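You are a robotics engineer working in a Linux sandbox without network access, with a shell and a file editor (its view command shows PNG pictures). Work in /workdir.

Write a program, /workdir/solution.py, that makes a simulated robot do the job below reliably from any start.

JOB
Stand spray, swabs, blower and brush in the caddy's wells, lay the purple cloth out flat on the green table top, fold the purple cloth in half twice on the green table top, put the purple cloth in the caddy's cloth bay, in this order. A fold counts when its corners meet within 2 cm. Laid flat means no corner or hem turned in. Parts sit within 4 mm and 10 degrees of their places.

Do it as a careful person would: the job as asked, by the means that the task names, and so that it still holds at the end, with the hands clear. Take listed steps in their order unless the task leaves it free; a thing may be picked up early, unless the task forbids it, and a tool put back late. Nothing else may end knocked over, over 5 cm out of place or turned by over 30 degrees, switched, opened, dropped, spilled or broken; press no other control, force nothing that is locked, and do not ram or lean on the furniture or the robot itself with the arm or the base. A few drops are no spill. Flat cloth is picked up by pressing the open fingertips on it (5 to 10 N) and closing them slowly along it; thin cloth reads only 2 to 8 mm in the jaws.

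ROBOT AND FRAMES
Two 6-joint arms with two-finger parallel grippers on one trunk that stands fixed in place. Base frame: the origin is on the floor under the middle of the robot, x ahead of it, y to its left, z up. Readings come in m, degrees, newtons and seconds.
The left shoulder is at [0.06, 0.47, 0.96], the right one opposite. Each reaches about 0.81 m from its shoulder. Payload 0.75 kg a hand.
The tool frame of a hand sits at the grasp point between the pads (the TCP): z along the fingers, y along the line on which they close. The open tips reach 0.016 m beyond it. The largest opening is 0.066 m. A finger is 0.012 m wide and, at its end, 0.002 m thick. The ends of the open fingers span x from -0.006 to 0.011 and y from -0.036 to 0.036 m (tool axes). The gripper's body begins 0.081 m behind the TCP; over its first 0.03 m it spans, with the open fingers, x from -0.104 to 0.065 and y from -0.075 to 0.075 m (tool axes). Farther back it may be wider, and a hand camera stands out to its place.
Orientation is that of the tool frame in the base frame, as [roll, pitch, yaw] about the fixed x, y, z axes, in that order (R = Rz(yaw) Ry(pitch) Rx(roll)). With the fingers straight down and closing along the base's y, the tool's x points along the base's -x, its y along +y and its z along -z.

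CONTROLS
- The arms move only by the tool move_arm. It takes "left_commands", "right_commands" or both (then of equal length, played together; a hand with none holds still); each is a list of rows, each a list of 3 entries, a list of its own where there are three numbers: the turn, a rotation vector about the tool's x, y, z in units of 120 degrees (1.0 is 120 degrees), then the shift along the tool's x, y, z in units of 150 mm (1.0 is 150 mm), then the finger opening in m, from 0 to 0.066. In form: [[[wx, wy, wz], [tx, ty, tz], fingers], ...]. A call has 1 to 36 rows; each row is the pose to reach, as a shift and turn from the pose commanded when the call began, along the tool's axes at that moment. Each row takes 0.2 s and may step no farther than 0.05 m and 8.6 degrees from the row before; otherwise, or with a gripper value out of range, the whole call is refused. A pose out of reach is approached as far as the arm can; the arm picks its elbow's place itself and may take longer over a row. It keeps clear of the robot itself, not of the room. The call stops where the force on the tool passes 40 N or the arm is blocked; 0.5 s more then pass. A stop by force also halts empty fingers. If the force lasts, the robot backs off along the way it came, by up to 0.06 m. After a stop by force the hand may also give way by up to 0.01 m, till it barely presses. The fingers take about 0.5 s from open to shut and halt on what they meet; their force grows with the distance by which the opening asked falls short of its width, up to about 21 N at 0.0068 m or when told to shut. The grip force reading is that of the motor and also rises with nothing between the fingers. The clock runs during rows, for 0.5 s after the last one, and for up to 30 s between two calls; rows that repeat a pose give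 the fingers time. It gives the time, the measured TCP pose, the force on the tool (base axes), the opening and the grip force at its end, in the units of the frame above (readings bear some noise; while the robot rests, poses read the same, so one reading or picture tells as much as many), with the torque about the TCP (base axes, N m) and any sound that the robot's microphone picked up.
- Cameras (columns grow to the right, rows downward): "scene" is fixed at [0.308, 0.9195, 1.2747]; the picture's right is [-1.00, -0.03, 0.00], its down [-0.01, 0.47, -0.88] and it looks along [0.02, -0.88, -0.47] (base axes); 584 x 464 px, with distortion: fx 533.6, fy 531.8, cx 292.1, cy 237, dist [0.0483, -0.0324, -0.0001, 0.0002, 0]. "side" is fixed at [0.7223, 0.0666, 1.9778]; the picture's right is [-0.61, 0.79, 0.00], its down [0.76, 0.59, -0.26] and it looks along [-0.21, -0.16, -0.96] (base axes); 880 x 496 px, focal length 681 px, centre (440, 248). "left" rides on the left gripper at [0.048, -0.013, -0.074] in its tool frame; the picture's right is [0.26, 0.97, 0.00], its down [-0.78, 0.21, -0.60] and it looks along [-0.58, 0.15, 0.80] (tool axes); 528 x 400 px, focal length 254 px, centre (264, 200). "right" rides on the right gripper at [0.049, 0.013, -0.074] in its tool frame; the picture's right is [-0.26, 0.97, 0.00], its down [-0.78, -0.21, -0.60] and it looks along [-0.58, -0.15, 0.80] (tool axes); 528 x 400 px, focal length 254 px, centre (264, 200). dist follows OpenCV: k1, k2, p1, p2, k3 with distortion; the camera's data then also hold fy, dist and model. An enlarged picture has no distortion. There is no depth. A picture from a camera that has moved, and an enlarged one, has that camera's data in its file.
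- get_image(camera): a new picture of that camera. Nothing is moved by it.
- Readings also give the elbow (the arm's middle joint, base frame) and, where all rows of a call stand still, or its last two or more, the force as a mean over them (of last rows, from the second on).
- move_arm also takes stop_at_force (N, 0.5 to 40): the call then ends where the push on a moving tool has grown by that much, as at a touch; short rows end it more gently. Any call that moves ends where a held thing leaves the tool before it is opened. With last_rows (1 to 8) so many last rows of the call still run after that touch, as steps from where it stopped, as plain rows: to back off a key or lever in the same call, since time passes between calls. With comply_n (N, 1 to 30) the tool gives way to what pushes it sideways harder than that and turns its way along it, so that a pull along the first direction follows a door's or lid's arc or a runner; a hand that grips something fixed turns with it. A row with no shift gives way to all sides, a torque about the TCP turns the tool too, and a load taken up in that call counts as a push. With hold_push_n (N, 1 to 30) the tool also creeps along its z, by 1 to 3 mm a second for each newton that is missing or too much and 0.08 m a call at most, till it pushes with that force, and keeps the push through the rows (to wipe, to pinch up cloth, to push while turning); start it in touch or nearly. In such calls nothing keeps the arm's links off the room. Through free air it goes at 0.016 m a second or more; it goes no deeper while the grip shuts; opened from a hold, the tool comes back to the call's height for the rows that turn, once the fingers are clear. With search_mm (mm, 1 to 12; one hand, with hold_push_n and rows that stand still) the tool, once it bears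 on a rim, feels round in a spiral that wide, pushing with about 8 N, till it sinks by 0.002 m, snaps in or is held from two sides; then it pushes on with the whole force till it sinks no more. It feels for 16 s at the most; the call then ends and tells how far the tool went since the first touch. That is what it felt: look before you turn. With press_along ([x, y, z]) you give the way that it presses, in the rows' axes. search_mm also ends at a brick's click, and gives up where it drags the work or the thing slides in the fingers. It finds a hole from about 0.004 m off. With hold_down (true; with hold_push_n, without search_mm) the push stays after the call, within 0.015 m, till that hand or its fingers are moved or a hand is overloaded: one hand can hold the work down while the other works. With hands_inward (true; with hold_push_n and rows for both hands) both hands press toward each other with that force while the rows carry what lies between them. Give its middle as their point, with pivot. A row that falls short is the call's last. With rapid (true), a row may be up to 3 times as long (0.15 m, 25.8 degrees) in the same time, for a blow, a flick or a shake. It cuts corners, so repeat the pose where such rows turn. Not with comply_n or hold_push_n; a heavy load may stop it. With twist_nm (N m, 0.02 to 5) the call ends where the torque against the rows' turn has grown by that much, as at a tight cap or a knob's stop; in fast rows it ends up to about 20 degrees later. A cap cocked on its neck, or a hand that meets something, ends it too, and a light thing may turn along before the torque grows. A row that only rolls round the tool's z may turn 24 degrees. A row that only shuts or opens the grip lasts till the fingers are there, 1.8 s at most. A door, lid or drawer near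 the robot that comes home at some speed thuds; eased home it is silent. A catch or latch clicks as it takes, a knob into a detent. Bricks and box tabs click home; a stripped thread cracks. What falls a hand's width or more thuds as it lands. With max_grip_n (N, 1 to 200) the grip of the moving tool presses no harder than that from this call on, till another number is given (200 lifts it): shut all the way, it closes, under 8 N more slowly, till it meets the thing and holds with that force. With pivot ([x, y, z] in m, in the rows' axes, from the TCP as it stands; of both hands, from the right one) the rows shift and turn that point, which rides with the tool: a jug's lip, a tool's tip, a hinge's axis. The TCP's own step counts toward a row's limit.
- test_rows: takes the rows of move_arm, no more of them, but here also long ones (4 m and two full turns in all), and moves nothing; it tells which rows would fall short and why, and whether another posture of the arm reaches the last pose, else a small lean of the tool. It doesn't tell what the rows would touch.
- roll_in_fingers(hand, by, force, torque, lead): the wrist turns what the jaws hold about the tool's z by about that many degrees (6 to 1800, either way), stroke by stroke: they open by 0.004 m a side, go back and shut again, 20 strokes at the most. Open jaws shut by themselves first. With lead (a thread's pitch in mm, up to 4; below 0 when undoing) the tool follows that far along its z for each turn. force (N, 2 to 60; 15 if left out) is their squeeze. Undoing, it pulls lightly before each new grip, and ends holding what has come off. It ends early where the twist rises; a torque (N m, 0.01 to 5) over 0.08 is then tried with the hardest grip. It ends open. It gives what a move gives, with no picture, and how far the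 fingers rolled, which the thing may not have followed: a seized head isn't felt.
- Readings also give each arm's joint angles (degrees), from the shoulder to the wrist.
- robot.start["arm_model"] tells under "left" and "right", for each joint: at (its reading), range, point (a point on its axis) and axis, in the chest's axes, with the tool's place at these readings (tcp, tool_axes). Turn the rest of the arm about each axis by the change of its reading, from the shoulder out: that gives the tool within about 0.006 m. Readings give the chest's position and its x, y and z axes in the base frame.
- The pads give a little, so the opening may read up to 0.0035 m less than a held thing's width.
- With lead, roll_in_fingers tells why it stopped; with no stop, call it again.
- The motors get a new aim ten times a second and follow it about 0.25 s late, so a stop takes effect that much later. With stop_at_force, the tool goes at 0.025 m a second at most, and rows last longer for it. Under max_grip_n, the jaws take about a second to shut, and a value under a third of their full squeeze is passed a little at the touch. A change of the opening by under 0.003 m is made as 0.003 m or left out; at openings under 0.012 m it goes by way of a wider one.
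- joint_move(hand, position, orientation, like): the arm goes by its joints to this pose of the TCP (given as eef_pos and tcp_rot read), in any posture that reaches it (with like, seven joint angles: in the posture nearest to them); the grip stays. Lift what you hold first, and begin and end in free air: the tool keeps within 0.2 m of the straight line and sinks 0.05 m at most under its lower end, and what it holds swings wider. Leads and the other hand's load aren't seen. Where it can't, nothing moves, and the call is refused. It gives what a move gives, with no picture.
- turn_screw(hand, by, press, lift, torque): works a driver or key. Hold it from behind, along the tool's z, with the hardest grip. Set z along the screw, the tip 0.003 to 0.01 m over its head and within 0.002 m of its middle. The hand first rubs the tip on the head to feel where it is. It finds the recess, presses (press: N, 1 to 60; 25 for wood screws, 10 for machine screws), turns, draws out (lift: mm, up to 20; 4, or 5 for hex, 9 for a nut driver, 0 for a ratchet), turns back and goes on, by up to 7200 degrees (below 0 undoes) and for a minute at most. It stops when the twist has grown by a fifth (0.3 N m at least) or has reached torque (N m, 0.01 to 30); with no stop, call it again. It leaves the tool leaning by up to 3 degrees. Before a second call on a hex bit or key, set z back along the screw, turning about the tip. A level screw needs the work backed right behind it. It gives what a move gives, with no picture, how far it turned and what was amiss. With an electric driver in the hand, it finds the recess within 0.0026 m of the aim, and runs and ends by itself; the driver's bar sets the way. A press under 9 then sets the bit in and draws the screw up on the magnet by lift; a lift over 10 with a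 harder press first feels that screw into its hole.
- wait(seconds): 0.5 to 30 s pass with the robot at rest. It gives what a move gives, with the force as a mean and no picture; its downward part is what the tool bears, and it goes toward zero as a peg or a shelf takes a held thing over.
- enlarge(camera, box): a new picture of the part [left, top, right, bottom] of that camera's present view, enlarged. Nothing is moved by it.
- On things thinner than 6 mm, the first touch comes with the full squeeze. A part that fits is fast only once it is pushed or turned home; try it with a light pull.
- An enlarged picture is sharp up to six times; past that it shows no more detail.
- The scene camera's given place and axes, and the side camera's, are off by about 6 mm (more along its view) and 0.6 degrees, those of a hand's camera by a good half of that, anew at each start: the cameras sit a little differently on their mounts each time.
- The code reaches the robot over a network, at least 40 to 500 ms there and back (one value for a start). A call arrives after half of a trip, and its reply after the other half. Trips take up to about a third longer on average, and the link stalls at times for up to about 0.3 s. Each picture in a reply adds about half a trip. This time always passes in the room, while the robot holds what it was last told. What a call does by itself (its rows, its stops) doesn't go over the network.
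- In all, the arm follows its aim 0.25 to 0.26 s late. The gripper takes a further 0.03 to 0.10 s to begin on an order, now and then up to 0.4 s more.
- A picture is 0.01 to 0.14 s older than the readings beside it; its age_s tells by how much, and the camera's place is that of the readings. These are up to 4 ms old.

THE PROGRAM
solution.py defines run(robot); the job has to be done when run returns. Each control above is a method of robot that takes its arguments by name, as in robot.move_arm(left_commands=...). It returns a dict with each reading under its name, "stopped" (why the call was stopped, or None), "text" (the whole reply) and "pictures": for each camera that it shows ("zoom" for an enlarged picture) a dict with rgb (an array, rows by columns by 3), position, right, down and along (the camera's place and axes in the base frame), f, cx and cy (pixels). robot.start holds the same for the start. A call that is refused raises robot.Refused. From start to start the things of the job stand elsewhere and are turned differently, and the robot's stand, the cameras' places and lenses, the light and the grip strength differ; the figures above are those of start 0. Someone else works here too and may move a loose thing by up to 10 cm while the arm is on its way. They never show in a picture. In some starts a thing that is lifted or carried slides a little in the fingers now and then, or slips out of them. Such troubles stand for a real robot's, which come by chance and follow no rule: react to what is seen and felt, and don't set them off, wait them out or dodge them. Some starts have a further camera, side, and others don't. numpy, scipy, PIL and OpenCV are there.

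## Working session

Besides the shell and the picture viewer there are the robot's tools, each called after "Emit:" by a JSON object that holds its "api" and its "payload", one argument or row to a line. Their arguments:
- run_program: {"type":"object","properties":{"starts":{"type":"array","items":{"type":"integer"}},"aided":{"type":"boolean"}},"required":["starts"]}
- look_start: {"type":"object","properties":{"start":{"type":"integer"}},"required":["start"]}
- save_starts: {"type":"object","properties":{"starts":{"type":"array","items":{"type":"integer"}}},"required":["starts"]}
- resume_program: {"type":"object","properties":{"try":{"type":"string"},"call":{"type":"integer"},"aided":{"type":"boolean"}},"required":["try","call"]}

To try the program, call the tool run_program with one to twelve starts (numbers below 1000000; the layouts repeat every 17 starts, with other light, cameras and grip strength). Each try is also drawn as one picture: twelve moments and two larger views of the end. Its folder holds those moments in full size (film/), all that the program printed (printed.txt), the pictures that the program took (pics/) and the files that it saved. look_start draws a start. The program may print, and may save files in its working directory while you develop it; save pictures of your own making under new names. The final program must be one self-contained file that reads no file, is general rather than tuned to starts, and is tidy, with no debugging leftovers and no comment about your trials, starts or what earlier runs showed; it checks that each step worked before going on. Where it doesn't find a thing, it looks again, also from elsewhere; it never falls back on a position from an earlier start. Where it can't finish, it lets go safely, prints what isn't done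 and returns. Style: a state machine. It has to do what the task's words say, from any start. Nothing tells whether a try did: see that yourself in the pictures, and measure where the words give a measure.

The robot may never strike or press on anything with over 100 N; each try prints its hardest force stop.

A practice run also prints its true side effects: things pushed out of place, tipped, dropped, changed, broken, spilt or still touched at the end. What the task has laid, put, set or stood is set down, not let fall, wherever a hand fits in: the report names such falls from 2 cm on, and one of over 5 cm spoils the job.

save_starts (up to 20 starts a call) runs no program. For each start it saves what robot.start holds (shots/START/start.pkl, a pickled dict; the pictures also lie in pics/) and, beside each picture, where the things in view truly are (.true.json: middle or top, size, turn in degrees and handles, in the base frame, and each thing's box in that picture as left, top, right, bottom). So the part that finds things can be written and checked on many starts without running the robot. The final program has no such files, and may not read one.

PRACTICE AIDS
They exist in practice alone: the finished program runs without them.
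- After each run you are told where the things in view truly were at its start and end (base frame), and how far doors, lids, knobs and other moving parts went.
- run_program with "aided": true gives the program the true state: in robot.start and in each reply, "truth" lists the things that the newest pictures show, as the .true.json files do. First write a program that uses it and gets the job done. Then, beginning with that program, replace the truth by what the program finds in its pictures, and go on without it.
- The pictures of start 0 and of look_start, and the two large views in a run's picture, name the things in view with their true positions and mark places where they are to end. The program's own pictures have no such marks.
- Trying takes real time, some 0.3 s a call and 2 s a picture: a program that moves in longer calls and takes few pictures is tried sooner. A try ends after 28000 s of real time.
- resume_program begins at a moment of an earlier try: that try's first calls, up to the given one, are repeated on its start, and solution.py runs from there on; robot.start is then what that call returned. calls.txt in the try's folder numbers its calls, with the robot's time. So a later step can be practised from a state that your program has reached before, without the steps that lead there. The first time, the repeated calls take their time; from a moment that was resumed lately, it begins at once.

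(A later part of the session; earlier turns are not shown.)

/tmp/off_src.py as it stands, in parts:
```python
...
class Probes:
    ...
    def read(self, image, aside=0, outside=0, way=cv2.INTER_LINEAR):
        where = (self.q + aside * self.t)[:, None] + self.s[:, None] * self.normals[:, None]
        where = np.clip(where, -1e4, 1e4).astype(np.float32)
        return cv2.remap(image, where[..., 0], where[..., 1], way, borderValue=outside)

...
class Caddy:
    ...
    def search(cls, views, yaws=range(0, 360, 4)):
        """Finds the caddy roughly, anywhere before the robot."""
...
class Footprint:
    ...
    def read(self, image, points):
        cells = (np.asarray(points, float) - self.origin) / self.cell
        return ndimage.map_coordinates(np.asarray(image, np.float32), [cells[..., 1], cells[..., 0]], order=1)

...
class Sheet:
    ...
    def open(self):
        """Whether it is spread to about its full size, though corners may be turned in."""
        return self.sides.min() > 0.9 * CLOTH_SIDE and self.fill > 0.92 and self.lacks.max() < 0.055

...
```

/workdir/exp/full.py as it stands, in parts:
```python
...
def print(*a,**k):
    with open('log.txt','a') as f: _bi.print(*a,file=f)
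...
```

```bash
cd /workdir; for n in 064 067 068 069 075 078 079 089 093 094 095; do d=$(ls -d runs/${n}_* | head -1); echo "$d $(grep -hE '^    (BITE|AROUND|INSET|RIDGE) ' $d/solution.py | sed -e 's/  */ /g' -e 's/#.*//' | tr '\n' ' ')"; done; cat /tmp/f1.py; python /tmp/f1.py 2>&1 | tail -50; grep -n "STAND_X =" src/*.py; sed -n 1,40p src/g_spread.py
```

```text
runs/064_start11  AROUND = 0.05  
runs/067_start11  BITE = 0.036   INSET = 0.018   AROUND = 0.046  
runs/068_start11  BITE = 0.04   INSET = 0.018   AROUND = 0.05  
runs/069_start11  BITE = 0.04   INSET = 0.018   AROUND = 0.05  
runs/075_start11  BITE = 0.04   INSET = 0.016   AROUND = 0.05  
runs/078_start11  BITE = 0.04   INSET = 0.016   AROUND = 0.05  
runs/079_start11  BITE = 0.04   INSET = 0.016   AROUND = 0.05  
runs/089_start11  RIDGE = 0.043   AROUND = 0.05   BITE = 0.03  
runs/093_start17  RIDGE = 0.038   AROUND = 0.05   BITE = 0.034  
runs/094_start34  RIDGE = 0.038   AROUND = 0.05   BITE = 0.034  
runs/095_start51  RIDGE = 0.038   AROUND = 0.05   BITE = 0.037   INSET = 0.016  
import glob,re,ast,numpy as np,sys
for p in sorted(glob.glob('/workdir/runs/09[345]*/log.txt')):
    L=open(p).read().splitlines(); on=0; flat=None
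    for i,l in enumerate(L[:-1]):
        m=re.search(r'scan d(\d+) area ([\d.]+).*open \S+ (\[\[.*\]\])',l)
        if m and float(m[2])>.9: flat=np.array(ast.literal_eval(m[3])); sh=L[i+1]; pr=None; yaw=None
        if flat is not None and pr is None and re.match(r'\s+pressed',l): pr=np.array(re.search(r'\[(.*?)\]',l)[1].split(),int); yaw=re.search(r'yaw (-?\d+)',L[i-1])[1]
        if m and .48<float(m[2])<.6 and flat is not None and pr is not None:
            C=np.array(ast.literal_eval(m[3])); o=''
            c=flat.mean(0); far=flat[:,0]>c[0]; left=flat[:,1]>c[1]
            ax=C[~left].mean(0)-C[left].mean(0); ax=ax[:2]/np.linalg.norm(ax[:2]); R=np.array([ax,[ax[1],-ax[0]]])
            for s,k in ((left,0),(~left,2)):
                t,b=C[s&~far][0],C[s&far][0]; d=R@(t-b)[:2]
                o+=' | n%d f%d diff %3d -> longer %3d along %3d z %2d %2d'%(-pr[k],pr[k+1],-pr[k]-pr[k+1],d[1],d[0],t[2],b[2])
            print(p.split('/')[-2].replace('_start','_')[1:],yaw,o); flat=None
93_17 -84  | n156 f152 diff   4 -> longer   4 along  -4 z  1  1 | n158 f155 diff   3 -> longer  12 along  -1 z  1  6
93_18 -77  | n157 f156 diff   1 -> longer   3 along   4 z  1  1 | n158 f149 diff   9 -> longer  10 along  -2 z  1  4
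93_21 -87  | n156 f148 diff   8 -> longer   4 along   6 z  2  1 | n161 f153 diff   8 -> longer   2 along   7 z  1  1
93_21 -90  | n165 f151 diff  14 -> longer  23 along  -2 z  1  1 | n156 f147 diff   9 -> longer  20 along   0 z  6  1
93_22 -93  | n167 f146 diff  21 -> longer  37 along  -4 z  1  1 | n157 f152 diff   5 -> longer  -1 along  -3 z  5  3
93_23 -91  | n154 f153 diff   1 -> longer   9 along   2 z  1  1 | n146 f158 diff -12 -> longer   6 along   0 z  1  7
93_27 -80  | n155 f155 diff   0 -> longer   7 along  11 z  1  2 | n148 f156 diff  -8 -> longer  -6 along  10 z  1  1
93_30 -84  | n157 f154 diff   3 -> longer   4 along  16 z  2  1 | n156 f155 diff   1 -> longer   9 along  -2 z  4  1
93_31 -84  | n160 f147 diff  13 -> longer   1 along   1 z 19  2 | n156 f149 diff   7 -> longer   4 along  -4 z  1  1
94_34 -81  | n162 f138 diff  24 -> longer  47 along -14 z  1  1 | n158 f140 diff  18 -> longer  54 along -13 z  1  1
94_35 -82  | n160 f154 diff   6 -> longer   0 along  -2 z  2  1 | n160 f152 diff   8 -> longer  12 along   1 z  7  5
94_37 -83  | n158 f147 diff  11 -> longer   5 along  -5 z  3  1 | n157 f157 diff   0 -> longer   0 along  -2 z  9  9
94_41 -91  | n164 f148 diff  16 -> longer  15 along  15 z  1  1 | n149 f156 diff  -7 -> longer  19 along  12 z  1  1
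94_42 -83  | n126 f157 diff -31 -> longer  37 along  17 z  1  8 | n128 f179 diff -51 -> longer   3 along  22 z  3  1
94_43 -88  | n161 f150 diff  11 -> longer  17 along  -5 z  1  1 | n153 f149 diff   4 -> longer  23 along -11 z 18  1
94_49 -84  | n151 f153 diff  -2 -> longer   0 along  19 z  1  1 | n149 f159 diff -10 -> longer   1 along  -8 z 12  2
95_51 -80  | n162 f149 diff  13 -> longer  38 along   7 z  1  1 | n169 f148 diff  21 -> longer  49 along   1 z  1  1
95_52 -81  | n160 f154 diff   6 -> longer   1 along  -9 z  2  1 | n153 f146 diff   7 -> longer  13 along -15 z  1  2
95_53 -82  | n160 f149 diff  11 -> longer   3 along  -5 z  1  1 | n161 f148 diff  13 -> longer   4 along -12 z  3  4
95_54 -86  | n160 f149 diff  11 -> longer  11 along   2 z  1  1 | n155 f151 diff   4 -> longer   2 along -21 z  1  2
95_55 -90  | n162 f150 diff  12 -> longer   5 along  -7 z  2  1 | n151 f136 diff  15 -> longer  15 along -16 z  1  1
95_57 -98  | n160 f152 diff   8 -> longer   7 along  -6 z  2  3 | n145 f149 diff  -4 -> longer  14 along -11 z 23  7
95_58 -90  | n157 f156 diff   1 -> longer   8 along  -5 z  1  2 | n150 f156 diff  -6 -> longer  19 along  -4 z  1  1
95_59 -85  | n133 f149 diff -16 -> longer  56 along -44 z  1  5 | n158 f156 diff   2 -> longer  19 along   4 z  1  1
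95_62 -88  | n156 f157 diff  -1 -> longer  -2 along  -5 z 12  1 | n151 f164 diff -13 -> longer  22 along  -5 z  1  1
95_63 -91  | n156 f155 diff   1 -> longer  14 along   1 z  1  1 | n150 f152 diff  -2 -> longer  14 along  -6 z  1  3
95_65 -93  | n154 f153 diff   1 -> longer   2 along  20 z 14  1 | n150 f155 diff  -5 -> longer  12 along   1 z  3  1
# ------------------------------------------------------------------ laying the cloth out flat

class Spreader:
    """Opens the cloth: hangs it from two corners and draws it onto the table over the near edge."""

    def __init__(self, hands):
        self.hands, self.site, self.arms = hands, hands.site, hands.arms
        self.smoothed = []      # the corners that were smoothed since the cloth was laid: (place, what it lacked)
        self.tried = []         # the pairs of places at which the cloth could not be lifted
        self.shifts = 0         # how often it was slid since it was lifted
        self.hanging = False    # whether it may hang over the table's edge from the hands
        self.doubled = False    # whether it was last laid as a strip, with its open edge to the right

    @property
    def edge(self):
        return max(self.site.table.low[0], Site.STAND_X) + 0.007

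    @property
    def brink(self):
        """The x at which the cloth hangs before it is drawn onto the table."""
        return max(self.edge - 0.06, Site.STAND_X + 0.022)

    @property
    def wall(self):
        """The y at which the caddy begins."""
        return self.site.caddy.pose.point(np.r_[Caddy.HALF, 0] * [[1, -1, 0], [-1, -1, 0]])[:, 1].min()

    @property
    def lane(self):
        """The y along which the left hand draws the cloth, past the caddy."""
        return self.wall - 0.046

    def choose_pairs(self, cloth):
        """Pairs of corners for the left and the right hand, the likeliest ends of one hem first.

        Best, the cloth lies to the right of the way from one to the other: it is then laid with the same face up.
        Of a cloth that was laid before, the left hem is taken: what the hands spoilt then comes to hang free.
        """
        ways = [(-135, -45)] * self.doubled + [(160, 55), (55, -55), (-160, -55), (125, -125), (90, -90)]
        pairs = [(cloth.extreme(a, 0.03), cloth.extreme(b, 0.03)) for a, b in ways]
```

```bash
cd /workdir; cat dev/t_fold.py; cat dev/t_map.py | head -40; sed -n '/^class Sheet/,$p' src/e_clothsight.py
```

```text
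import sys; sys.path.insert(0,'/workdir/dev')
from t_spread import *
import traceback as _tb
def rect(o,w,h,ang=0):
    s=Sheet.__new__(Sheet); c=o+np.array([w/2,-h/2]); R=spin(ang)[:2,:2]
    s.corners=c+np.array([[w,h],[-w,h],[-w,-h],[w,-h]])/2@R.T
    s.outline=np.concatenate([np.linspace(s.corners[k],s.corners[(k+1)%4],50) for k in range(4)]); s.sides=np.linalg.norm(np.roll(s.corners,-1,0)-s.corners,axis=1)
    s.args=o,w,h,ang; return s
import os
for k in map(int,sys.argv[2:]):
  for ang in eval(os.environ.get('ANG','[0]')):
    site=layout(k); fake(site,False); H=ClothHands(site); S=Spreader(H); F=Folder(S); F.far_corner=lambda g,a:g; DEV.ways=int(os.environ.get('W',0)); H.make_sure=lambda h:None; H.middle=np.zeros(2)
    print('==== layout',k,ang,site.table.low,site.caddy.place); t=time.time(); x0=max(S.edge,.25)
    for c,grips,step,sh in (('1',F.middle_grips,lambda p,s:F.fold_once(p),rect(np.array([x0+.02,S.wall-.022-.003*abs(ang)]),.31,.31,ang)),('2',F.edge_grips,F.fold_again,rect(np.array([max(S.edge+.024,.344),S.wall-.025-.003*abs(ang)]),.31,.155,ang)),('3',F.edge_grips,lambda p,s:F.stow(p),rect(np.array([max(S.edge+.04,.36),S.wall-.026-.0015*abs(ang)]),.16,.157,ang))):
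        if c not in sys.argv[1]: continue
        site.park('left'); site.park('right'); print('--',c)
        try:
            poses=grips(sh)
            if not poses:
                by=F.slide_for(sh,grips)
                if by is None: print('NO PLACE'); continue
                H.middle=np.zeros(2); F.slide(sh,by); sh=rect(sh.args[0]+by,*sh.args[1:]); poses=grips(sh)
            step(poses,sh)
        except Trouble as e: print("TROUBLE",e); print(*[l for l in _tb.format_exc().splitlines() if "line" in l],sep="\n"); site=layout(k); fake(site,False); H.site=S.site=F.site=site; H.rig=site.rig; H.arms=S.arms=F.arms=site.arms
    print('cpu %.1f'%(time.time()-t))
import sys; sys.path.insert(0,'/workdir/dev'); a=sys.argv[1:]; sys.argv[1:]=[]
from t_fold import *
for k in map(int,a):
    site=layout(k); fake(site,False); H=ClothHands(site); S=Spreader(H); F=Folder(S); x0=max(S.edge,Site.STAND_X+.07)+.024
    print('layout',k,'edge %.3f wall %.3f x0 %.3f'%(S.edge,S.wall,x0),site.caddy.place)
    for gap in (.015,.025,.035,.045):
        print('  gap',gap,*[' '.join('%s'%('#' if F.edge_grips(rect(np.array([x0+dx,S.wall-gap]),w,.155)) else '.') for dx in np.arange(-.02,.101,.01))+'   ' for w in (.31,.158)])
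class Sheet:
    """The four-sided shape of cloth that lies open or folded. Its corners run counter-clockwise."""

    ROUND = 0.008       # how much a corner may lack without being turned in
    # after one fold and after two: the range of the shorter sides, of the longer ones, and what a corner may lack
    FOLDED = {1: ((0.14, 0.163), (0.27, 0.324), 0.011), 2: ((0.12, 0.164), (0.12, 0.164), 0.009)}

    def __init__(self, cloth):
        angle = cv2.minAreaRect(np.float32(cloth.outline))[2]
        lines = [self.hem(cloth, angle + 90 * k) for k in range(4)]
        self.corners = np.array([np.linalg.solve([a[0], b[0]], [a[1], b[1]]) for a, b in zip(lines[-1:] + lines, lines)])
        self.sides = np.linalg.norm(np.roll(self.corners, -1, 0) - self.corners, axis=1)
        self.area, self.fill = cloth.area, cloth.area / cv2.contourArea(np.float32(self.corners))
        self.outline = cloth.outline
        # how much is missing at each corner
        self.lacks = np.array([((cloth.outline - tip) @ unit(self.middle - tip)).min() for tip in self.corners])
        self.raised = np.array([np.sort(cloth.blur.take(cloth.index(tip) + np.arange(-25, 26), mode="wrap"))[-18] for tip in self.corners])  # DEV

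    @staticmethod
    def hem(cloth, facing):
        """The straight side that faces about this way: its outward normal, and its offset along that."""
        points = cloth.outline[cloth.normals @ direction(facing) > 0.8]
        if len(points) < 20:
            return direction(facing), (cloth.outline @ direction(facing)).max()
        normals = direction(facing + np.arange(-12, 12.1, 0.5)).T
        offsets = normals @ points.T
        marks = offsets.max(1)[:, None] - np.arange(0, 0.03, 0.001)
        beyond = offsets[:, None] - marks[..., None]
        support = np.exp(-0.5 * (beyond / 0.002) ** 2).sum(2) - (beyond > 0.005).sum(2)
        i, j = np.unravel_index(support.argmax(), support.shape)
        return normals[i], marks[i, j] + np.mean(beyond[i, j][abs(beyond[i, j]) < 0.004])

    @property
    def middle(self):
        return self.corners.mean(0)

    @property
    def open(self):
        """Whether it is spread to about its full size, though corners may be turned in."""
        return self.sides.min() > 0.9 * CLOTH_SIDE and self.fill > 0.92 and self.lacks.max() < 0.055

    def flat(self, slack):
        return (self.sides.min() > 0.95 * CLOTH_SIDE - slack and self.area ** 0.5 > CLOTH_SIDE - 0.004 - slack / 2
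                and self.lacks.max() < self.ROUND + slack)

    def folded(self, times, slack):
        """Whether it has the size of the cloth folded in half so often; layers that don't meet make it larger."""
        *ranges, lack = self.FOLDED[times]
        pairs = sorted((self.sides[::2], self.sides[1::2]), key=sum)
        return (self.fill > 0.9 and self.lacks.max() < lack + slack
                and all(low - slack < pair.min() and pair.max() < high + slack for pair, (low, high) in zip(pairs, ranges)))

    def side_facing(self, way):
        """The number of the side that faces most this way. Side k runs from corner k to the next."""
        return int(np.argmax([unit(self.on_side(k) - self.middle) @ way for k in range(4)]))

    def on_side(self, k, share=0.5):
        return self.corners[k % 4] + share * (self.corners[(k + 1) % 4] - self.corners[k % 4])

    def moved_onto(self, cloth, by, edge):
        """The same shape after a slide of about `by`, fitted to as much of it as lies beyond the table's edge."""
        def placed(x, points):
            return self.middle + by + x[:2] + (points - self.middle) @ spin(x[2] * 200)[:2, :2].T

        keep = np.nonzero(self.outline[:, 0] + by[0] > edge + 0.03)[0][::4]
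        depth = (ndimage.distance_transform_edt(cloth.mask) - ndimage.distance_transform_edt(~cloth.mask)) * cloth.cell
        x = np.zeros(3)
        for scale in (0.01, 0.002):
            x = least_squares(lambda x: cloth.read(depth, placed(x, self.outline[keep])), x, loss="cauchy",
                              f_scale=scale, diff_step=None, jac="3-point", x_scale=0.01).x
        other = copy.copy(self)
        other.corners, other.outline = placed(x, self.corners), placed(x, self.outline)
        other.misfit = np.percentile(abs(cloth.read(depth, other.outline[keep])), 85)
        return other
```

```bash
cd /workdir; cp -r src /tmp/src_ctx24; grep -n "goal = np.array(\[max" runs/09[345]_start{17,34,51}/solution.py 2>/dev/null; grep -n "STAND_X" src/a_core.py src/c_survey.py | head -3; python build.py exp/full.py; ANG='[0]' W=1 python dev/t_fold.py 1 3 0 1 2>&1 | grep -v "^   ridge\|level" | cut -c1-150; python dev/t_map.py 3 0 1 8
```

```text
runs/093_start17/solution.py:2597:        goal = np.array([max(self.spreader.edge, Site.STAND_X + 0.07) + 0.03, self.spreader.lane])
runs/093_start17/solution.py:2607:        goal = np.array([max(self.spreader.edge, Site.STAND_X + 0.09) + 0.068, self.spreader.lane])
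runs/094_start34/solution.py:2617:        goal = np.array([max(self.spreader.edge, Site.STAND_X + 0.07) + 0.03, self.spreader.lane])
runs/094_start34/solution.py:2627:        goal = np.array([max(self.spreader.edge, Site.STAND_X + 0.09) + 0.068, self.spreader.lane])
runs/095_start51/solution.py:2600:        goal = np.array([max(self.spreader.edge + 0.04, Site.STAND_X + 0.18), self.spreader.lane])
src/c_survey.py:28:    STAND_X, STAND_Z = 0.18, 0.833      # the front and the top of the plate that the arms stand on
src/c_survey.py:69:        return bool(np.all((body[:, 0] > self.STAND_X + gap) | (body[:, 2] > self.STAND_Z + gap)))
built 3106 lines
==== layout 3 0 [ 0.276 -0.644] [ 0.4977  0.1925 -0.001 ]
-- 1
      [462 -20  80] y -90 l 13 [  2 -13]  [ 465 -294   80] y -90 l  1 [-1  0]  
      [462 -20 170] y -90 l 17 [  5 -16]  [ 465 -294  170] y -90 l  1 [-1  0]  
      [436 -66 170] y -68 l 22 [ 11 -19]  [ 544 -318  170] y -68 l  1 [-1  0]  
      [ 411 -112  170] y -45 l 30 [ 18 -25]  [ 606 -304  170] y -45 l  1 [-1 -1]  
      [ 385 -158  170] y -21 l 36 [ 24 -30]  [ 639 -262  170] y -23 l 11 [11  3]  
      [ 360 -204  170] y   3 l 45 [ 31 -39]  [ 634 -204  170] y  -1 l 15 [14  6]  
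      [ 360 -204  160] y   3 l 45 [ 31 -39]  [ 634 -204  160] y  -1 l 15 [14  6]  
      [ 360 -174  125] y   2 l 38 [ 26 -31]  [ 634 -174  125] y  -1 l 19 [18  8]  
      [ 360 -124   80] y   1 l 23 [ 18 -15]  [ 634 -124   80] y  -1 l 23 [21 12]  
      [360 -64  35] y  -0 l 10 [10 -1]  [634 -64  35] y  -1 l 31 [27 19]  
      [360 -24  14] y  -0 l 10 [10 -1]  [634 -24  14] y  -1 l 43 [37 29]  
   widths [0.0025, 0.0025]
cpu 0.5
==== layout 0 0 [ 0.328 -0.648] [ 0.5544  0.1884 -0.0004]
-- 1
      [514 -24  80] y -91 l 24 [ 11 -22]  [ 517 -299   80] y -90 l  1 [-1  0]  
      [514 -24 170] y -91 l 28 [ 14 -25]  [ 517 -299  170] y -90 l  1 [-1  0]  
      [479 -70 170] y -68 l 30 [ 17 -26]  [ 586 -323  170] y -68 l  1 [-1  0]  
      [ 444 -116  170] y -45 l 34 [ 22 -28]  [ 640 -309  170] y -45 l  7 [7 1]  
      [ 410 -162  170] y -21 l 40 [ 28 -34]  [ 664 -266  170] y -23 l 19 [18  6]  
      [ 375 -208  170] y   3 l 49 [ 35 -43]  [ 650 -208  170] y  -1 l 19 [18  7]  
      [ 375 -208  160] y   3 l 49 [ 35 -43]  [ 650 -208  160] y  -1 l 19 [18  7]  
      [ 375 -178  125] y   2 l 38 [ 27 -30]  [ 650 -178  125] y  -1 l 19 [18  8]  
      [ 375 -128   80] y   1 l 26 [ 20 -19]  [ 650 -128   80] y  -1 l 27 [25 14]  
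      [375 -68  35] y  -0 l 13 [12 -4]  [650 -68  35] y  -1 l 35 [31 21]  
      [375 -28  14] y  -0 l 10 [10  0]  [650 -28  20] y  -1 l 47 [41 32]  
   widths [0.0025, 0.0025]
cpu 0.5
==== layout 1 0 [ 0.276 -0.694] [0.4899 0.1502 0.0329]
-- 1
      [461 -66  80] y -91 l 25 [ 10 -23]  [ 466 -342   80] y -90 l  1 [-1  0]  
      [461 -66 170] y -91 l 28 [ 12 -26]  [ 466 -342  170] y -90 l  1 [-1  0]  
      [ 436 -112  170] y -68 l 34 [ 18 -30]  [ 545 -365  170] y -68 l  1 [-1 -1]  
      [ 411 -158  170] y -45 l 42 [ 26 -37]  [ 607 -351  170] y -46 l  1 [ 0 -1]  
      [ 385 -203  170] y -21 l 48 [ 32 -43]  [ 640 -308  170] y -23 l  8 [8 1]  
      [ 360 -249  170] y   4 l 61 [ 44 -56]  [ 636 -249  170] y  -1 l 12 [12  3]  
      [ 360 -249  160] y   4 l 61 [ 44 -56]  [ 636 -249  160] y  -1 l 12 [12  3]  
      [ 360 -219  125] y   3 l 49 [ 34 -43]  [ 636 -219  125] y  -1 l 12 [11  4]  
      [ 360 -169   80] y   1 l 34 [ 24 -27]  [ 636 -169   80] y  -1 l 16 [15  6]  
      [ 360 -109   35] y   0 l 19 [ 16 -11]  [ 636 -109   35] y  -1 l 24 [21 12]  
      [360 -69  14] y  -0 l 13 [12 -4]  [636 -69  14] y  -1 l 32 [27 19]  
   widths [0.0025, 0.0025]
cpu 0.5
layout 3 edge 0.283 wall 0.022 x0 0.307 [ 0.4977  0.1925 -0.001 ]
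  gap 0.015 . . . . . . # # # # # # #    . . . . . . # # # # # # #   
  gap 0.025 . . . . . # # # # # # # #    . . . . . # # # # # # # #   
  gap 0.035 . . . . # # # # # # # # #    . . . . # # # # # # # # #   
  gap 0.045 . . . # # # # # # # # # #    . . . # # # # # # # # # #   
layout 0 edge 0.335 wall 0.018 x0 0.359 [ 0.5544  0.1884 -0.0004]
  gap 0.015 . # # # # # # # # # # # #    . # # # # # # # # # # # #   
  gap 0.025 . # # # # # # # # # # # #    . # # # # # # # # # # # #   
  gap 0.035 . # # # # # # # # # # # #    . # # # # # # # # # # # #   
  gap 0.045 . # # # # # # # # # # # #    . # # # # # # # # # # # #   
layout 1 edge 0.283 wall -0.023 x0 0.307 [0.4899 0.1502 0.0329]
  gap 0.015 . # # # # # # # # # # # #    . # # # # # # # # # # # #   
  gap 0.025 . # # # # # # # # # # # #    . # # # # # # # # # # # #   
  gap 0.035 . # # # # # # # # # # # #    . # # # # # # # # # # # #   
  gap 0.045 . # # # # # # # # # # # #    . # # # # # # # # # # # #   
layout 8 edge 0.327 wall -0.026 x0 0.351 [0.5479 0.1485 0.0417]
  gap 0.015 . # # # # # # # # # # # #    . # # # # # # # # # # # #   
  gap 0.025 . # # # # # # # # # # # #    . # # # # # # # # # # # #   
  gap 0.035 . # # # # # # # # # # # .    . # # # # # # # # # # # .   
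  gap 0.045 . # # # # # # # # # # . .    . # # # # # # # # # # . .   
```

```bash
cd /workdir; cat > /tmp/f2.py <<'E'
import glob,re,ast,numpy as np
for p in sorted(glob.glob('/workdir/runs/09[5]*/log.txt')):
    L=open(p).read().splitlines()
    for i,l in enumerate(L):
        if l.startswith('fold_once'):
            o={}
            for m in L[i+1:i+45]:
                q=re.match(r'\s+close \d+ (\w+) (\[\[.*)',m)
                if q and q[1] not in o: o[q[1]]=np.array(ast.literal_eval(q[2]))
                q=re.search(r'scan d(\d+) area ([\d.]+).*open \S+ (\[\[.*\]\])',m)
                if q: o['scan']=np.array(ast.literal_eval(q[3])); break
            if len(o)<3: continue
            U=o['up']; left=U[:,1]>np.median(U[:,1])
            s=p.split('/')[-2][-2:]
            for side in (left,~left):
                k=np.nonzero(side)[0]; k=k[np.argsort(U[k,0])]  # near (top), far (bottom)
                t,b=k
                s+=' | up t%s b%s down t%s b%s scan t-b %s'%(U[t],U[b],o['down'][t],o['down'][b],(o['scan'][t]-o['scan'][b])[:2])
            print(re.sub(r'\[ +','[',re.sub(' +',' ',s)))
E
python /tmp/f2.py
```

```text
51 | up t[-51 285 -159] b[-44 294 -138] down t[-279 -150 -55] b[-288 -113 -55] scan t-b [9 -38] | up t[19 -12 -133] b[23 -4 -160] down t[25 -88 -55] b[29 -140 -55] scan t-b [-4 49]
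52 | up t[-47 296 -153] b[-39 288 -153] down t[-296 -144 -25] b[-287 -142 -26] scan t-b [-9 -2] | up t[-11 -8 -148] b[9 -21 -145] down t[12 -132 -26] b[28 -118 -25] scan t-b [-15 -14]
53 | up t[-43 292 -151] b[-35 289 -151] down t[-288 -144 -45] b[-283 -139 -45] scan t-b [-5 -4] | up t[-9 -12 -143] b[8 -16 -146] down t[13 -122 -41] b[26 -116 -41] scan t-b [-12 -5]
54 | up t[-8 293 -148] b[-7 292 -150] down t[-277 -129 -36] b[-273 -140 -36] scan t-b [-4 11] | up t[6 -6 -147] b[7 -18 -149] down t[16 -99 -36] b[35 -95 -34] scan t-b [-21 -5]
55 | up t[-6 299 -157] b[4 293 -154] down t[-290 -147 -37] b[-283 -141 -38] scan t-b [-7 -6] | up t[-16 -3 -144] b[4 -19 -142] down t[16 -123 -38] b[30 -106 -38] scan t-b [-15 -17]
57 | up t[35 283 -147] b[41 291 -149] down t[-285 -136 -21] b[-290 -145 -22] scan t-b [6 8] | up t[-18 -4 -142] b[-6 -13 -143] down t[12 -132 -2] b[23 -116 -17] scan t-b [-11 -15]
58 | up t[-2 301 -139] b[4 295 -141] down t[-288 -144 -33] b[-283 -135 -32] scan t-b [-5 -9] | up t[0 -8 -143] b[11 -10 -143] down t[23 -127 -33] b[26 -108 -32] scan t-b [-3 -20]
59 | up t[-41 277 -167] b[-2 288 -141] down t[-277 -151 -26] b[-231 -96 -16] scan t-b [-44 -57] | up t[6 -25 -146] b[10 -18 -149] down t[30 -134 -26] b[25 -114 -26] scan t-b [5 -19]
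62 | up t[-14 293 -160] b[-9 290 -161] down t[-285 -147 -19] b[-279 -148 -29] scan t-b [-6 2] | up t[8 -20 -146] b[13 -20 -148] down t[29 -133 -29] b[32 -109 -29] scan t-b [-4 -23]
63 | up t[1 290 -152] b[4 290 -150] down t[-282 -146 -27] b[-284 -132 -27] scan t-b [2 -14] | up t[1 -13 -141] b[6 -24 -144] down t[27 -125 -27] b[32 -109 -25] scan t-b [-6 -15]
65 | up t[-8 279 -140] b[19 296 -150] down t[-270 -136 -11] b[-291 -135 -25] scan t-b [21 -1] | up t[-2 -8 -149] b[5 -8 -148] down t[24 -123 -23] b[23 -112 -25] scan t-b [2 -12]
```

```bash
cd /workdir; for s in 55 58 62 65; do echo == $s; awk '/^fold_again/{p=1} /^(fetch|FINISHED|check_wells)/{p=0} p' runs/095_start$s/log.txt | grep -E "^fold_again|^stow|close|scan d|widths|far " | sed -e 's/array//g' -e 's/  */ /g' | cut -c1-150 | head -20; done
```

```text
== 55
fold_again call 323 t 666.9 real 31.3
 close 15 up [[-1, -15, 10], [158, -12, -132], [173, 2, -132], [1, -10, 4]]
 widths [0.0034, 0.0026]
 far [ 0.5632 -0.1619] [ 0.1992 -0.0009]
 close 16 down [[-1, -15, 12], [27, -7, -13], [39, 9, -13], [0, -10, 5]]
 close 17 off [[11, -18, -59], [3, -8, -71], [17, 7, -71], [-14, -8, -51]]
 scan d018 area 0.28 open 0.26 [[561, -154, 12], [547, -143, 1], [560, -129, 1], [546, -155, 15]]
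stow call 380 t 790.2 real 40.8
 close 20 up [[30, -13, -130], [17, -14, -123], [11, 2, -144], [33, -10, -112]]
 widths [0.0024, 0.0036]
 close 21 far [[33, -12, -129], [20, -12, -123], [17, 4, -144], [36, -10, -110]]
 close 22 mid [[47, -4, -100], [26, -5, -109], [34, 6, -109], [39, -3, -104]]
 close 23 mid [[88, -5, -69], [69, -6, -79], [74, 5, -79], [74, -4, -67]]
 close 24 down [[121, -9, -17], [110, -9, -30], [120, 1, -30], [107, -8, -16]]
 scan d025 area 0.26 open 0.25 [[562, 54, 17], [553, 54, 5], [561, 64, 5], [548, 54, 19]]
== 58
fold_again call 363 t 663.6 real 38.6
 close 19 up [[177, 15, -128], [4, -9, -3], [3, -22, 7], [172, -4, -129]]
 widths [0.0022, 0.0022]
 far [ 0.5511 -0.1506] [0.1866 0.0158]
 close 20 down [[50, 2, -13], [5, -9, -2], [4, -20, 8], [46, -17, -13]]
 close 21 off [[27, 4, -69], [0, -7, -54], [16, -17, -52], [23, -16, -69]]
 scan d022 area 0.26 open 0.26 [[556, -123, 1], [539, -135, 12], [557, -143, 13], [551, -143, 1]]
stow call 427 t 774.8 real 46.3
 close 25 up [[13, 25, -148], [36, 9, -107], [39, 13, -137], [14, 2, -140]]
 widths [0.0022, 0.0034]
 close 26 far [[5, 14, -149], [29, 0, -106], [29, 3, -138], [-1, -8, -138]]
 close 27 mid [[61, 31, -119], [59, 17, -94], [78, 23, -116], [51, 12, -118]]
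 close 28 mid [[115, 24, -67], [88, 10, -50], [117, 14, -50], [109, 3, -67]]
 close 29 down [[134, 17, -29], [104, 3, -21], [128, 7, -16], [128, -4, -33]]
 scan d030 area 0.27 open 0.28 [[523, 72, 9], [492, 58, 17], [517, 61, 22], [517, 52, 5]]
== 62
fold_again call 500 t 930.7 real 48.7
 close 28 up [[2, -12, 8], [170, -17, -127], [179, 5, -127], [4, -13, -5]]
 widths [0.003, 0.0025]
 far [ 0.5503 -0.1703] [ 0.1955 -0.0047]
 close 29 down [[2, -10, 9], [35, -13, -12], [44, 9, -12], [3, -11, -4]]
 close 30 off [[23, -17, -60], [11, -10, -68], [19, 13, -68], [-4, -13, -51]]
 scan d031 area 0.28 open 0.28 [[554, -162, 8], [538, -154, 1], [546, -132, 1], [533, -159, 12]]
stow call 560 t 1032.8 real 55.6
 close 35 up [[38, -2, -137], [5, 19, -139], [14, 36, -156], [40, -18, -104]]
 widths [0.0025, 0.0035]
 close 36 far [[38, 14, -134], [-5, 32, -135], [1, 53, -152], [44, -2, -100]]
 close 37 mid [[81, 16, -109], [33, 51, -107], [35, 53, -106], [67, -2, -86]]
 close 38 mid [[118, 6, -54], [92, 39, -76], [92, 53, -76], [89, -10, -48]]
 close 39 down [[132, -5, -23], [130, 21, -30], [136, 40, -30], [101, -20, -21]]
 scan d040 area 0.28 open 0.28 [[568, 56, 12], [565, 82, 5], [573, 101, 5], [539, 40, 14]]
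== 65
fold_again call 351 t 631.6 real 34.4
 close 19 up [[174, -17, -126], [175, -7, -128], [1, -10, 3], [1, -12, 20]]
 widths [0.0027, 0.0021]
 far [ 0.5553 -0.172 ] [ 0.195 -0.0045]
 close 20 down [[36, -9, -4], [36, 0, -9], [1, -8, 3], [1, -9, 20]]
 close 21 off [[19, -9, -66], [17, -1, -68], [-11, -12, -51], [10, -13, -62]]
 scan d022 area 0.26 open 0.26 [[551, -155, 2], [549, -147, 1], [539, -160, 15], [542, -159, 5]]
stow call 409 t 729.1 real 42.2
 close 24 up [[18, 3, -148], [18, 19, -154], [33, -18, -112], [21, -6, -129]]
 widths [0.0036, 0.0027]
 close 25 far [[8, 1, -149], [9, 16, -156], [26, -22, -113], [11, -9, -129]]
 close 26 mid [[62, 16, -118], [37, 33, -102], [61, -8, -100], [62, 7, -116]]
 close 27 mid [[86, 14, -69], [86, 29, -72], [69, -10, -75], [81, 3, -79]]
 close 28 down [[136, 4, -27], [138, 20, -26], [109, -18, -20], [122, -6, -28]]
 scan d029 area 0.27 open 0.26 [[478, 61, 10], [479, 76, 11], [448, 39, 17], [462, 51, 9]]
```

```bash
cd /workdir; for n in 084 093 094; do d=$(ls -d runs/${n}_* | head -1); echo "#### $d"; sed -n '/    def stow(self, /,/def fetch/p' $d/solution.py | head -18; for d in runs/${n}_*; do cat $d/log.txt 2>/dev/null | awk '/^stow/{print prev; p=1} /sheet \[/{prev=$0; if(p){print "   ->" $0; p=0}} p&&/widths|trouble|wedged|!! [0-9]/{print}' | sed -e 's/  */ /g' -e "s|^|${d: -2} |" | cut -c1-170; done; done; grep -n "BAY\|FLOOR_Z\|HALF =\|RIM\|WELLS" src/b_caddy.py | head -20
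```

```text
#### runs/084_start17
    def stow(self, sheet):
        """Takes the folded cloth by its closed edge, sets its open edge down in the bay and lays it back from there."""
        hands, caddy = self.hands, self.site.caddy
        poses = self.within_reach(sheet, self.last_grips)
        hands.pinch_ridge(poses, self.AROUND, still=direction(heading(poses[1].tip - poses[0].tip) + 90))
        aside = Caddy.BAY[1] - 0.006 + np.array([0.5, -0.5]) * hands.span()
        axes = self.arms["right"].pose.R
        far = next((x for x in (0.08, 0.07) if hands.aloft("right", caddy.pose.point([x, aside[1], 0.125]), axes).R[2, 2] < -0.4), 0.06)
        way = ((0, 0.17), (0, 0.135), (0.03, 0.11), (0.07, 0.072), (0.11, 0.04), (0.13, 0.02))
        self.carry([(caddy.pose.point([far - back, aside[0], 0])[:2], np.degrees(caddy.place[2]) - 90, height) for back, height in way])
        hands.middle = caddy.pose.point([*Caddy.BAY, 0])[:2]

    def fetch(self, cloth):
23  sheet [156, 156, 159, 156] fill 1.01 lacks [4, 3, 5, 2] raised [5, 2, 6, 4] at [287, -214] pairs [12, 14, 19, 30, 32, 33]
23  widths [0.0026, 0.0031]
23  -> sheet [171, 154, 156, 151] fill 0.99 lacks [7, 15, 10, 3] raised [4, 5, 4, 3] at [389, -16] pairs [4, 13, 14, 36, 36, 39]
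30  sheet [162, 156, 157, 174] fill 1.00 lacks [15, -1, 1, 2] raised [1, 1, 2, 2] at [379, -161] pairs [14, 21, 34, 34, 42, 59]
30  widths [0.0024, 0.0024]
30  -> sheet [178, 151, 155, 168] fill 0.96 lacks [31, -3, 1, -1] raised [2, 1, 4, 10] at [472, 40] pairs [7, 30, 37, 41, 67, 69]
#### runs/093_start17
    def stow(self, sheet):
        """Takes the folded cloth by its closed edge, sets its open edge down in the bay and lays it back from there."""
        hands, caddy = self.hands, self.site.caddy
        poses = self.within_reach(sheet, self.last_grips)
        hands.pinch_ridge(poses, self.AROUND, still=direction(heading(poses[1].tip - poses[0].tip) + 90))
        aside = Caddy.BAY[1] - 0.006 + np.array([0.5, -0.5]) * hands.span()
        axes = self.arms["right"].pose.R
        far = next((x for x in (0.08, 0.07) if hands.aloft("right", caddy.pose.point([x, aside[1], 0.125]), axes).R[2, 2] < -0.4), 0.06)
        way = ((0, 0.17), (0, 0.135), (0.03, 0.11), (0.07, 0.072), (0.11, 0.04), (0.13, 0.02))
        self.carry([(caddy.pose.point([far - back, aside[0], 0])[:2], np.degrees(caddy.place[2]) - 90, height) for back, height in way])
        hands.middle = caddy.pose.point([*Caddy.BAY, 0])[:2]

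    def fetch(self, cloth):
18  sheet [154, 158, 159, 155] fill 1.01 lacks [6, -3, 4, 2] raised [4, 1, 2, 3] at [341, -210] pairs [2, 16, 16, 17, 20, 21]
18  widths [0.0021, 0.0035]
18  -> sheet [182, 154, 150, 155] fill 1.00 lacks [8, 3, 3, 2] raised [3, 1, 4, 0] at [428, -6] pairs [10, 13, 16, 36, 41, 51]
31  sheet [158, 145, 153, 156] fill 1.00 lacks [3, 2, 4, 6] raised [2, 1, 9, 9] at [332, -165] pairs [9, 10, 13, 13, 16, 23]
31  widths [0.0034, 0.0031]
31  -> sheet [155, 158, 153, 146] fill 1.01 lacks [3, 5, 5, 3] raised [3, 2, 3, 6] at [328, 33] pairs [9, 26, 30, 37, 40, 45]
#### runs/094_start34
    def stow(self, sheet):
        """Takes the folded cloth by its closed edge, sets its open edge down in the bay and lays it back from there."""
        hands, caddy = self.hands, self.site.caddy
        poses = self.within_reach(sheet, self.last_grips)
        hands.pinch_ridge(poses, self.AROUND, still=direction(heading(poses[1].tip - poses[0].tip) + 90))
        aside = Caddy.BAY[1] - 0.006 + np.array([0.5, -0.5]) * hands.span()
        # Tilted, the hands keep off the wells, and all layers point away from the way that they are drawn.
        tilt, near = (8, -25), -0.068
        axes = turn(np.radians((*tilt, 0))) @ self.arms["right"].pose.R
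        far = next((x for x in (0.11, 0.1, 0.09, 0.08)
                    if hands.aloft("right", caddy.pose.point([x, aside[1], 0.135]), axes).R[2, 2] < -0.6), 0.07)
        self.carry([(caddy.pose.point([far + share * (near - far), aside[0], 0])[:2], np.degrees(caddy.place[2]) - 90, height)
                    for share, height in self.INTO_BAY], tilt=tilt)
        hands.middle = caddy.pose.point([*Caddy.BAY, 0])[:2]

    def fetch(self, cloth):
37:    HALF = (0.105, 0.17)
38:    RIM_Z, INSERT_Z, FLOOR_Z = 0.026, 0.022, 0.004
41:    WELLS = {"spray": (0.0759, 0.0181), "swabs": (0.0269, 0.0232),
43:    BAY, BAY_HALF = (0.0, -0.064), 0.101
50:        return self.pose.point([self.WELLS[name][0], self.WELL_Y, z])
54:        return abs(self.pose.local(np.c_[places, np.zeros(len(places))])[:, :2] - self.BAY).max(1) - self.BAY_HALF
59:        outside = np.linalg.norm(np.maximum(abs(local) - [*self.HALF, self.RIM_Z], 0), axis=1)
60:        wall = (self.BAY_HALF - abs(local[:, :2] - self.BAY)).min(1)
61:        inside = np.minimum(local[:, 2] - self.FLOOR_Z, np.hypot(wall, np.maximum(local[:, 2] - self.RIM_Z, 0)))
94:        parts = [(np.c_[p - n * inset[:, None], np.where(foot, self.FILLET * (1 - out / slant), self.RIM_Z)],
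101:        parts.append((np.c_[p, np.where(wall_seen, self.INSERT_Z, self.RIM_Z)], n, np.full(len(p), 0.7)))
104:            x, radius = self.WELLS[name]
```

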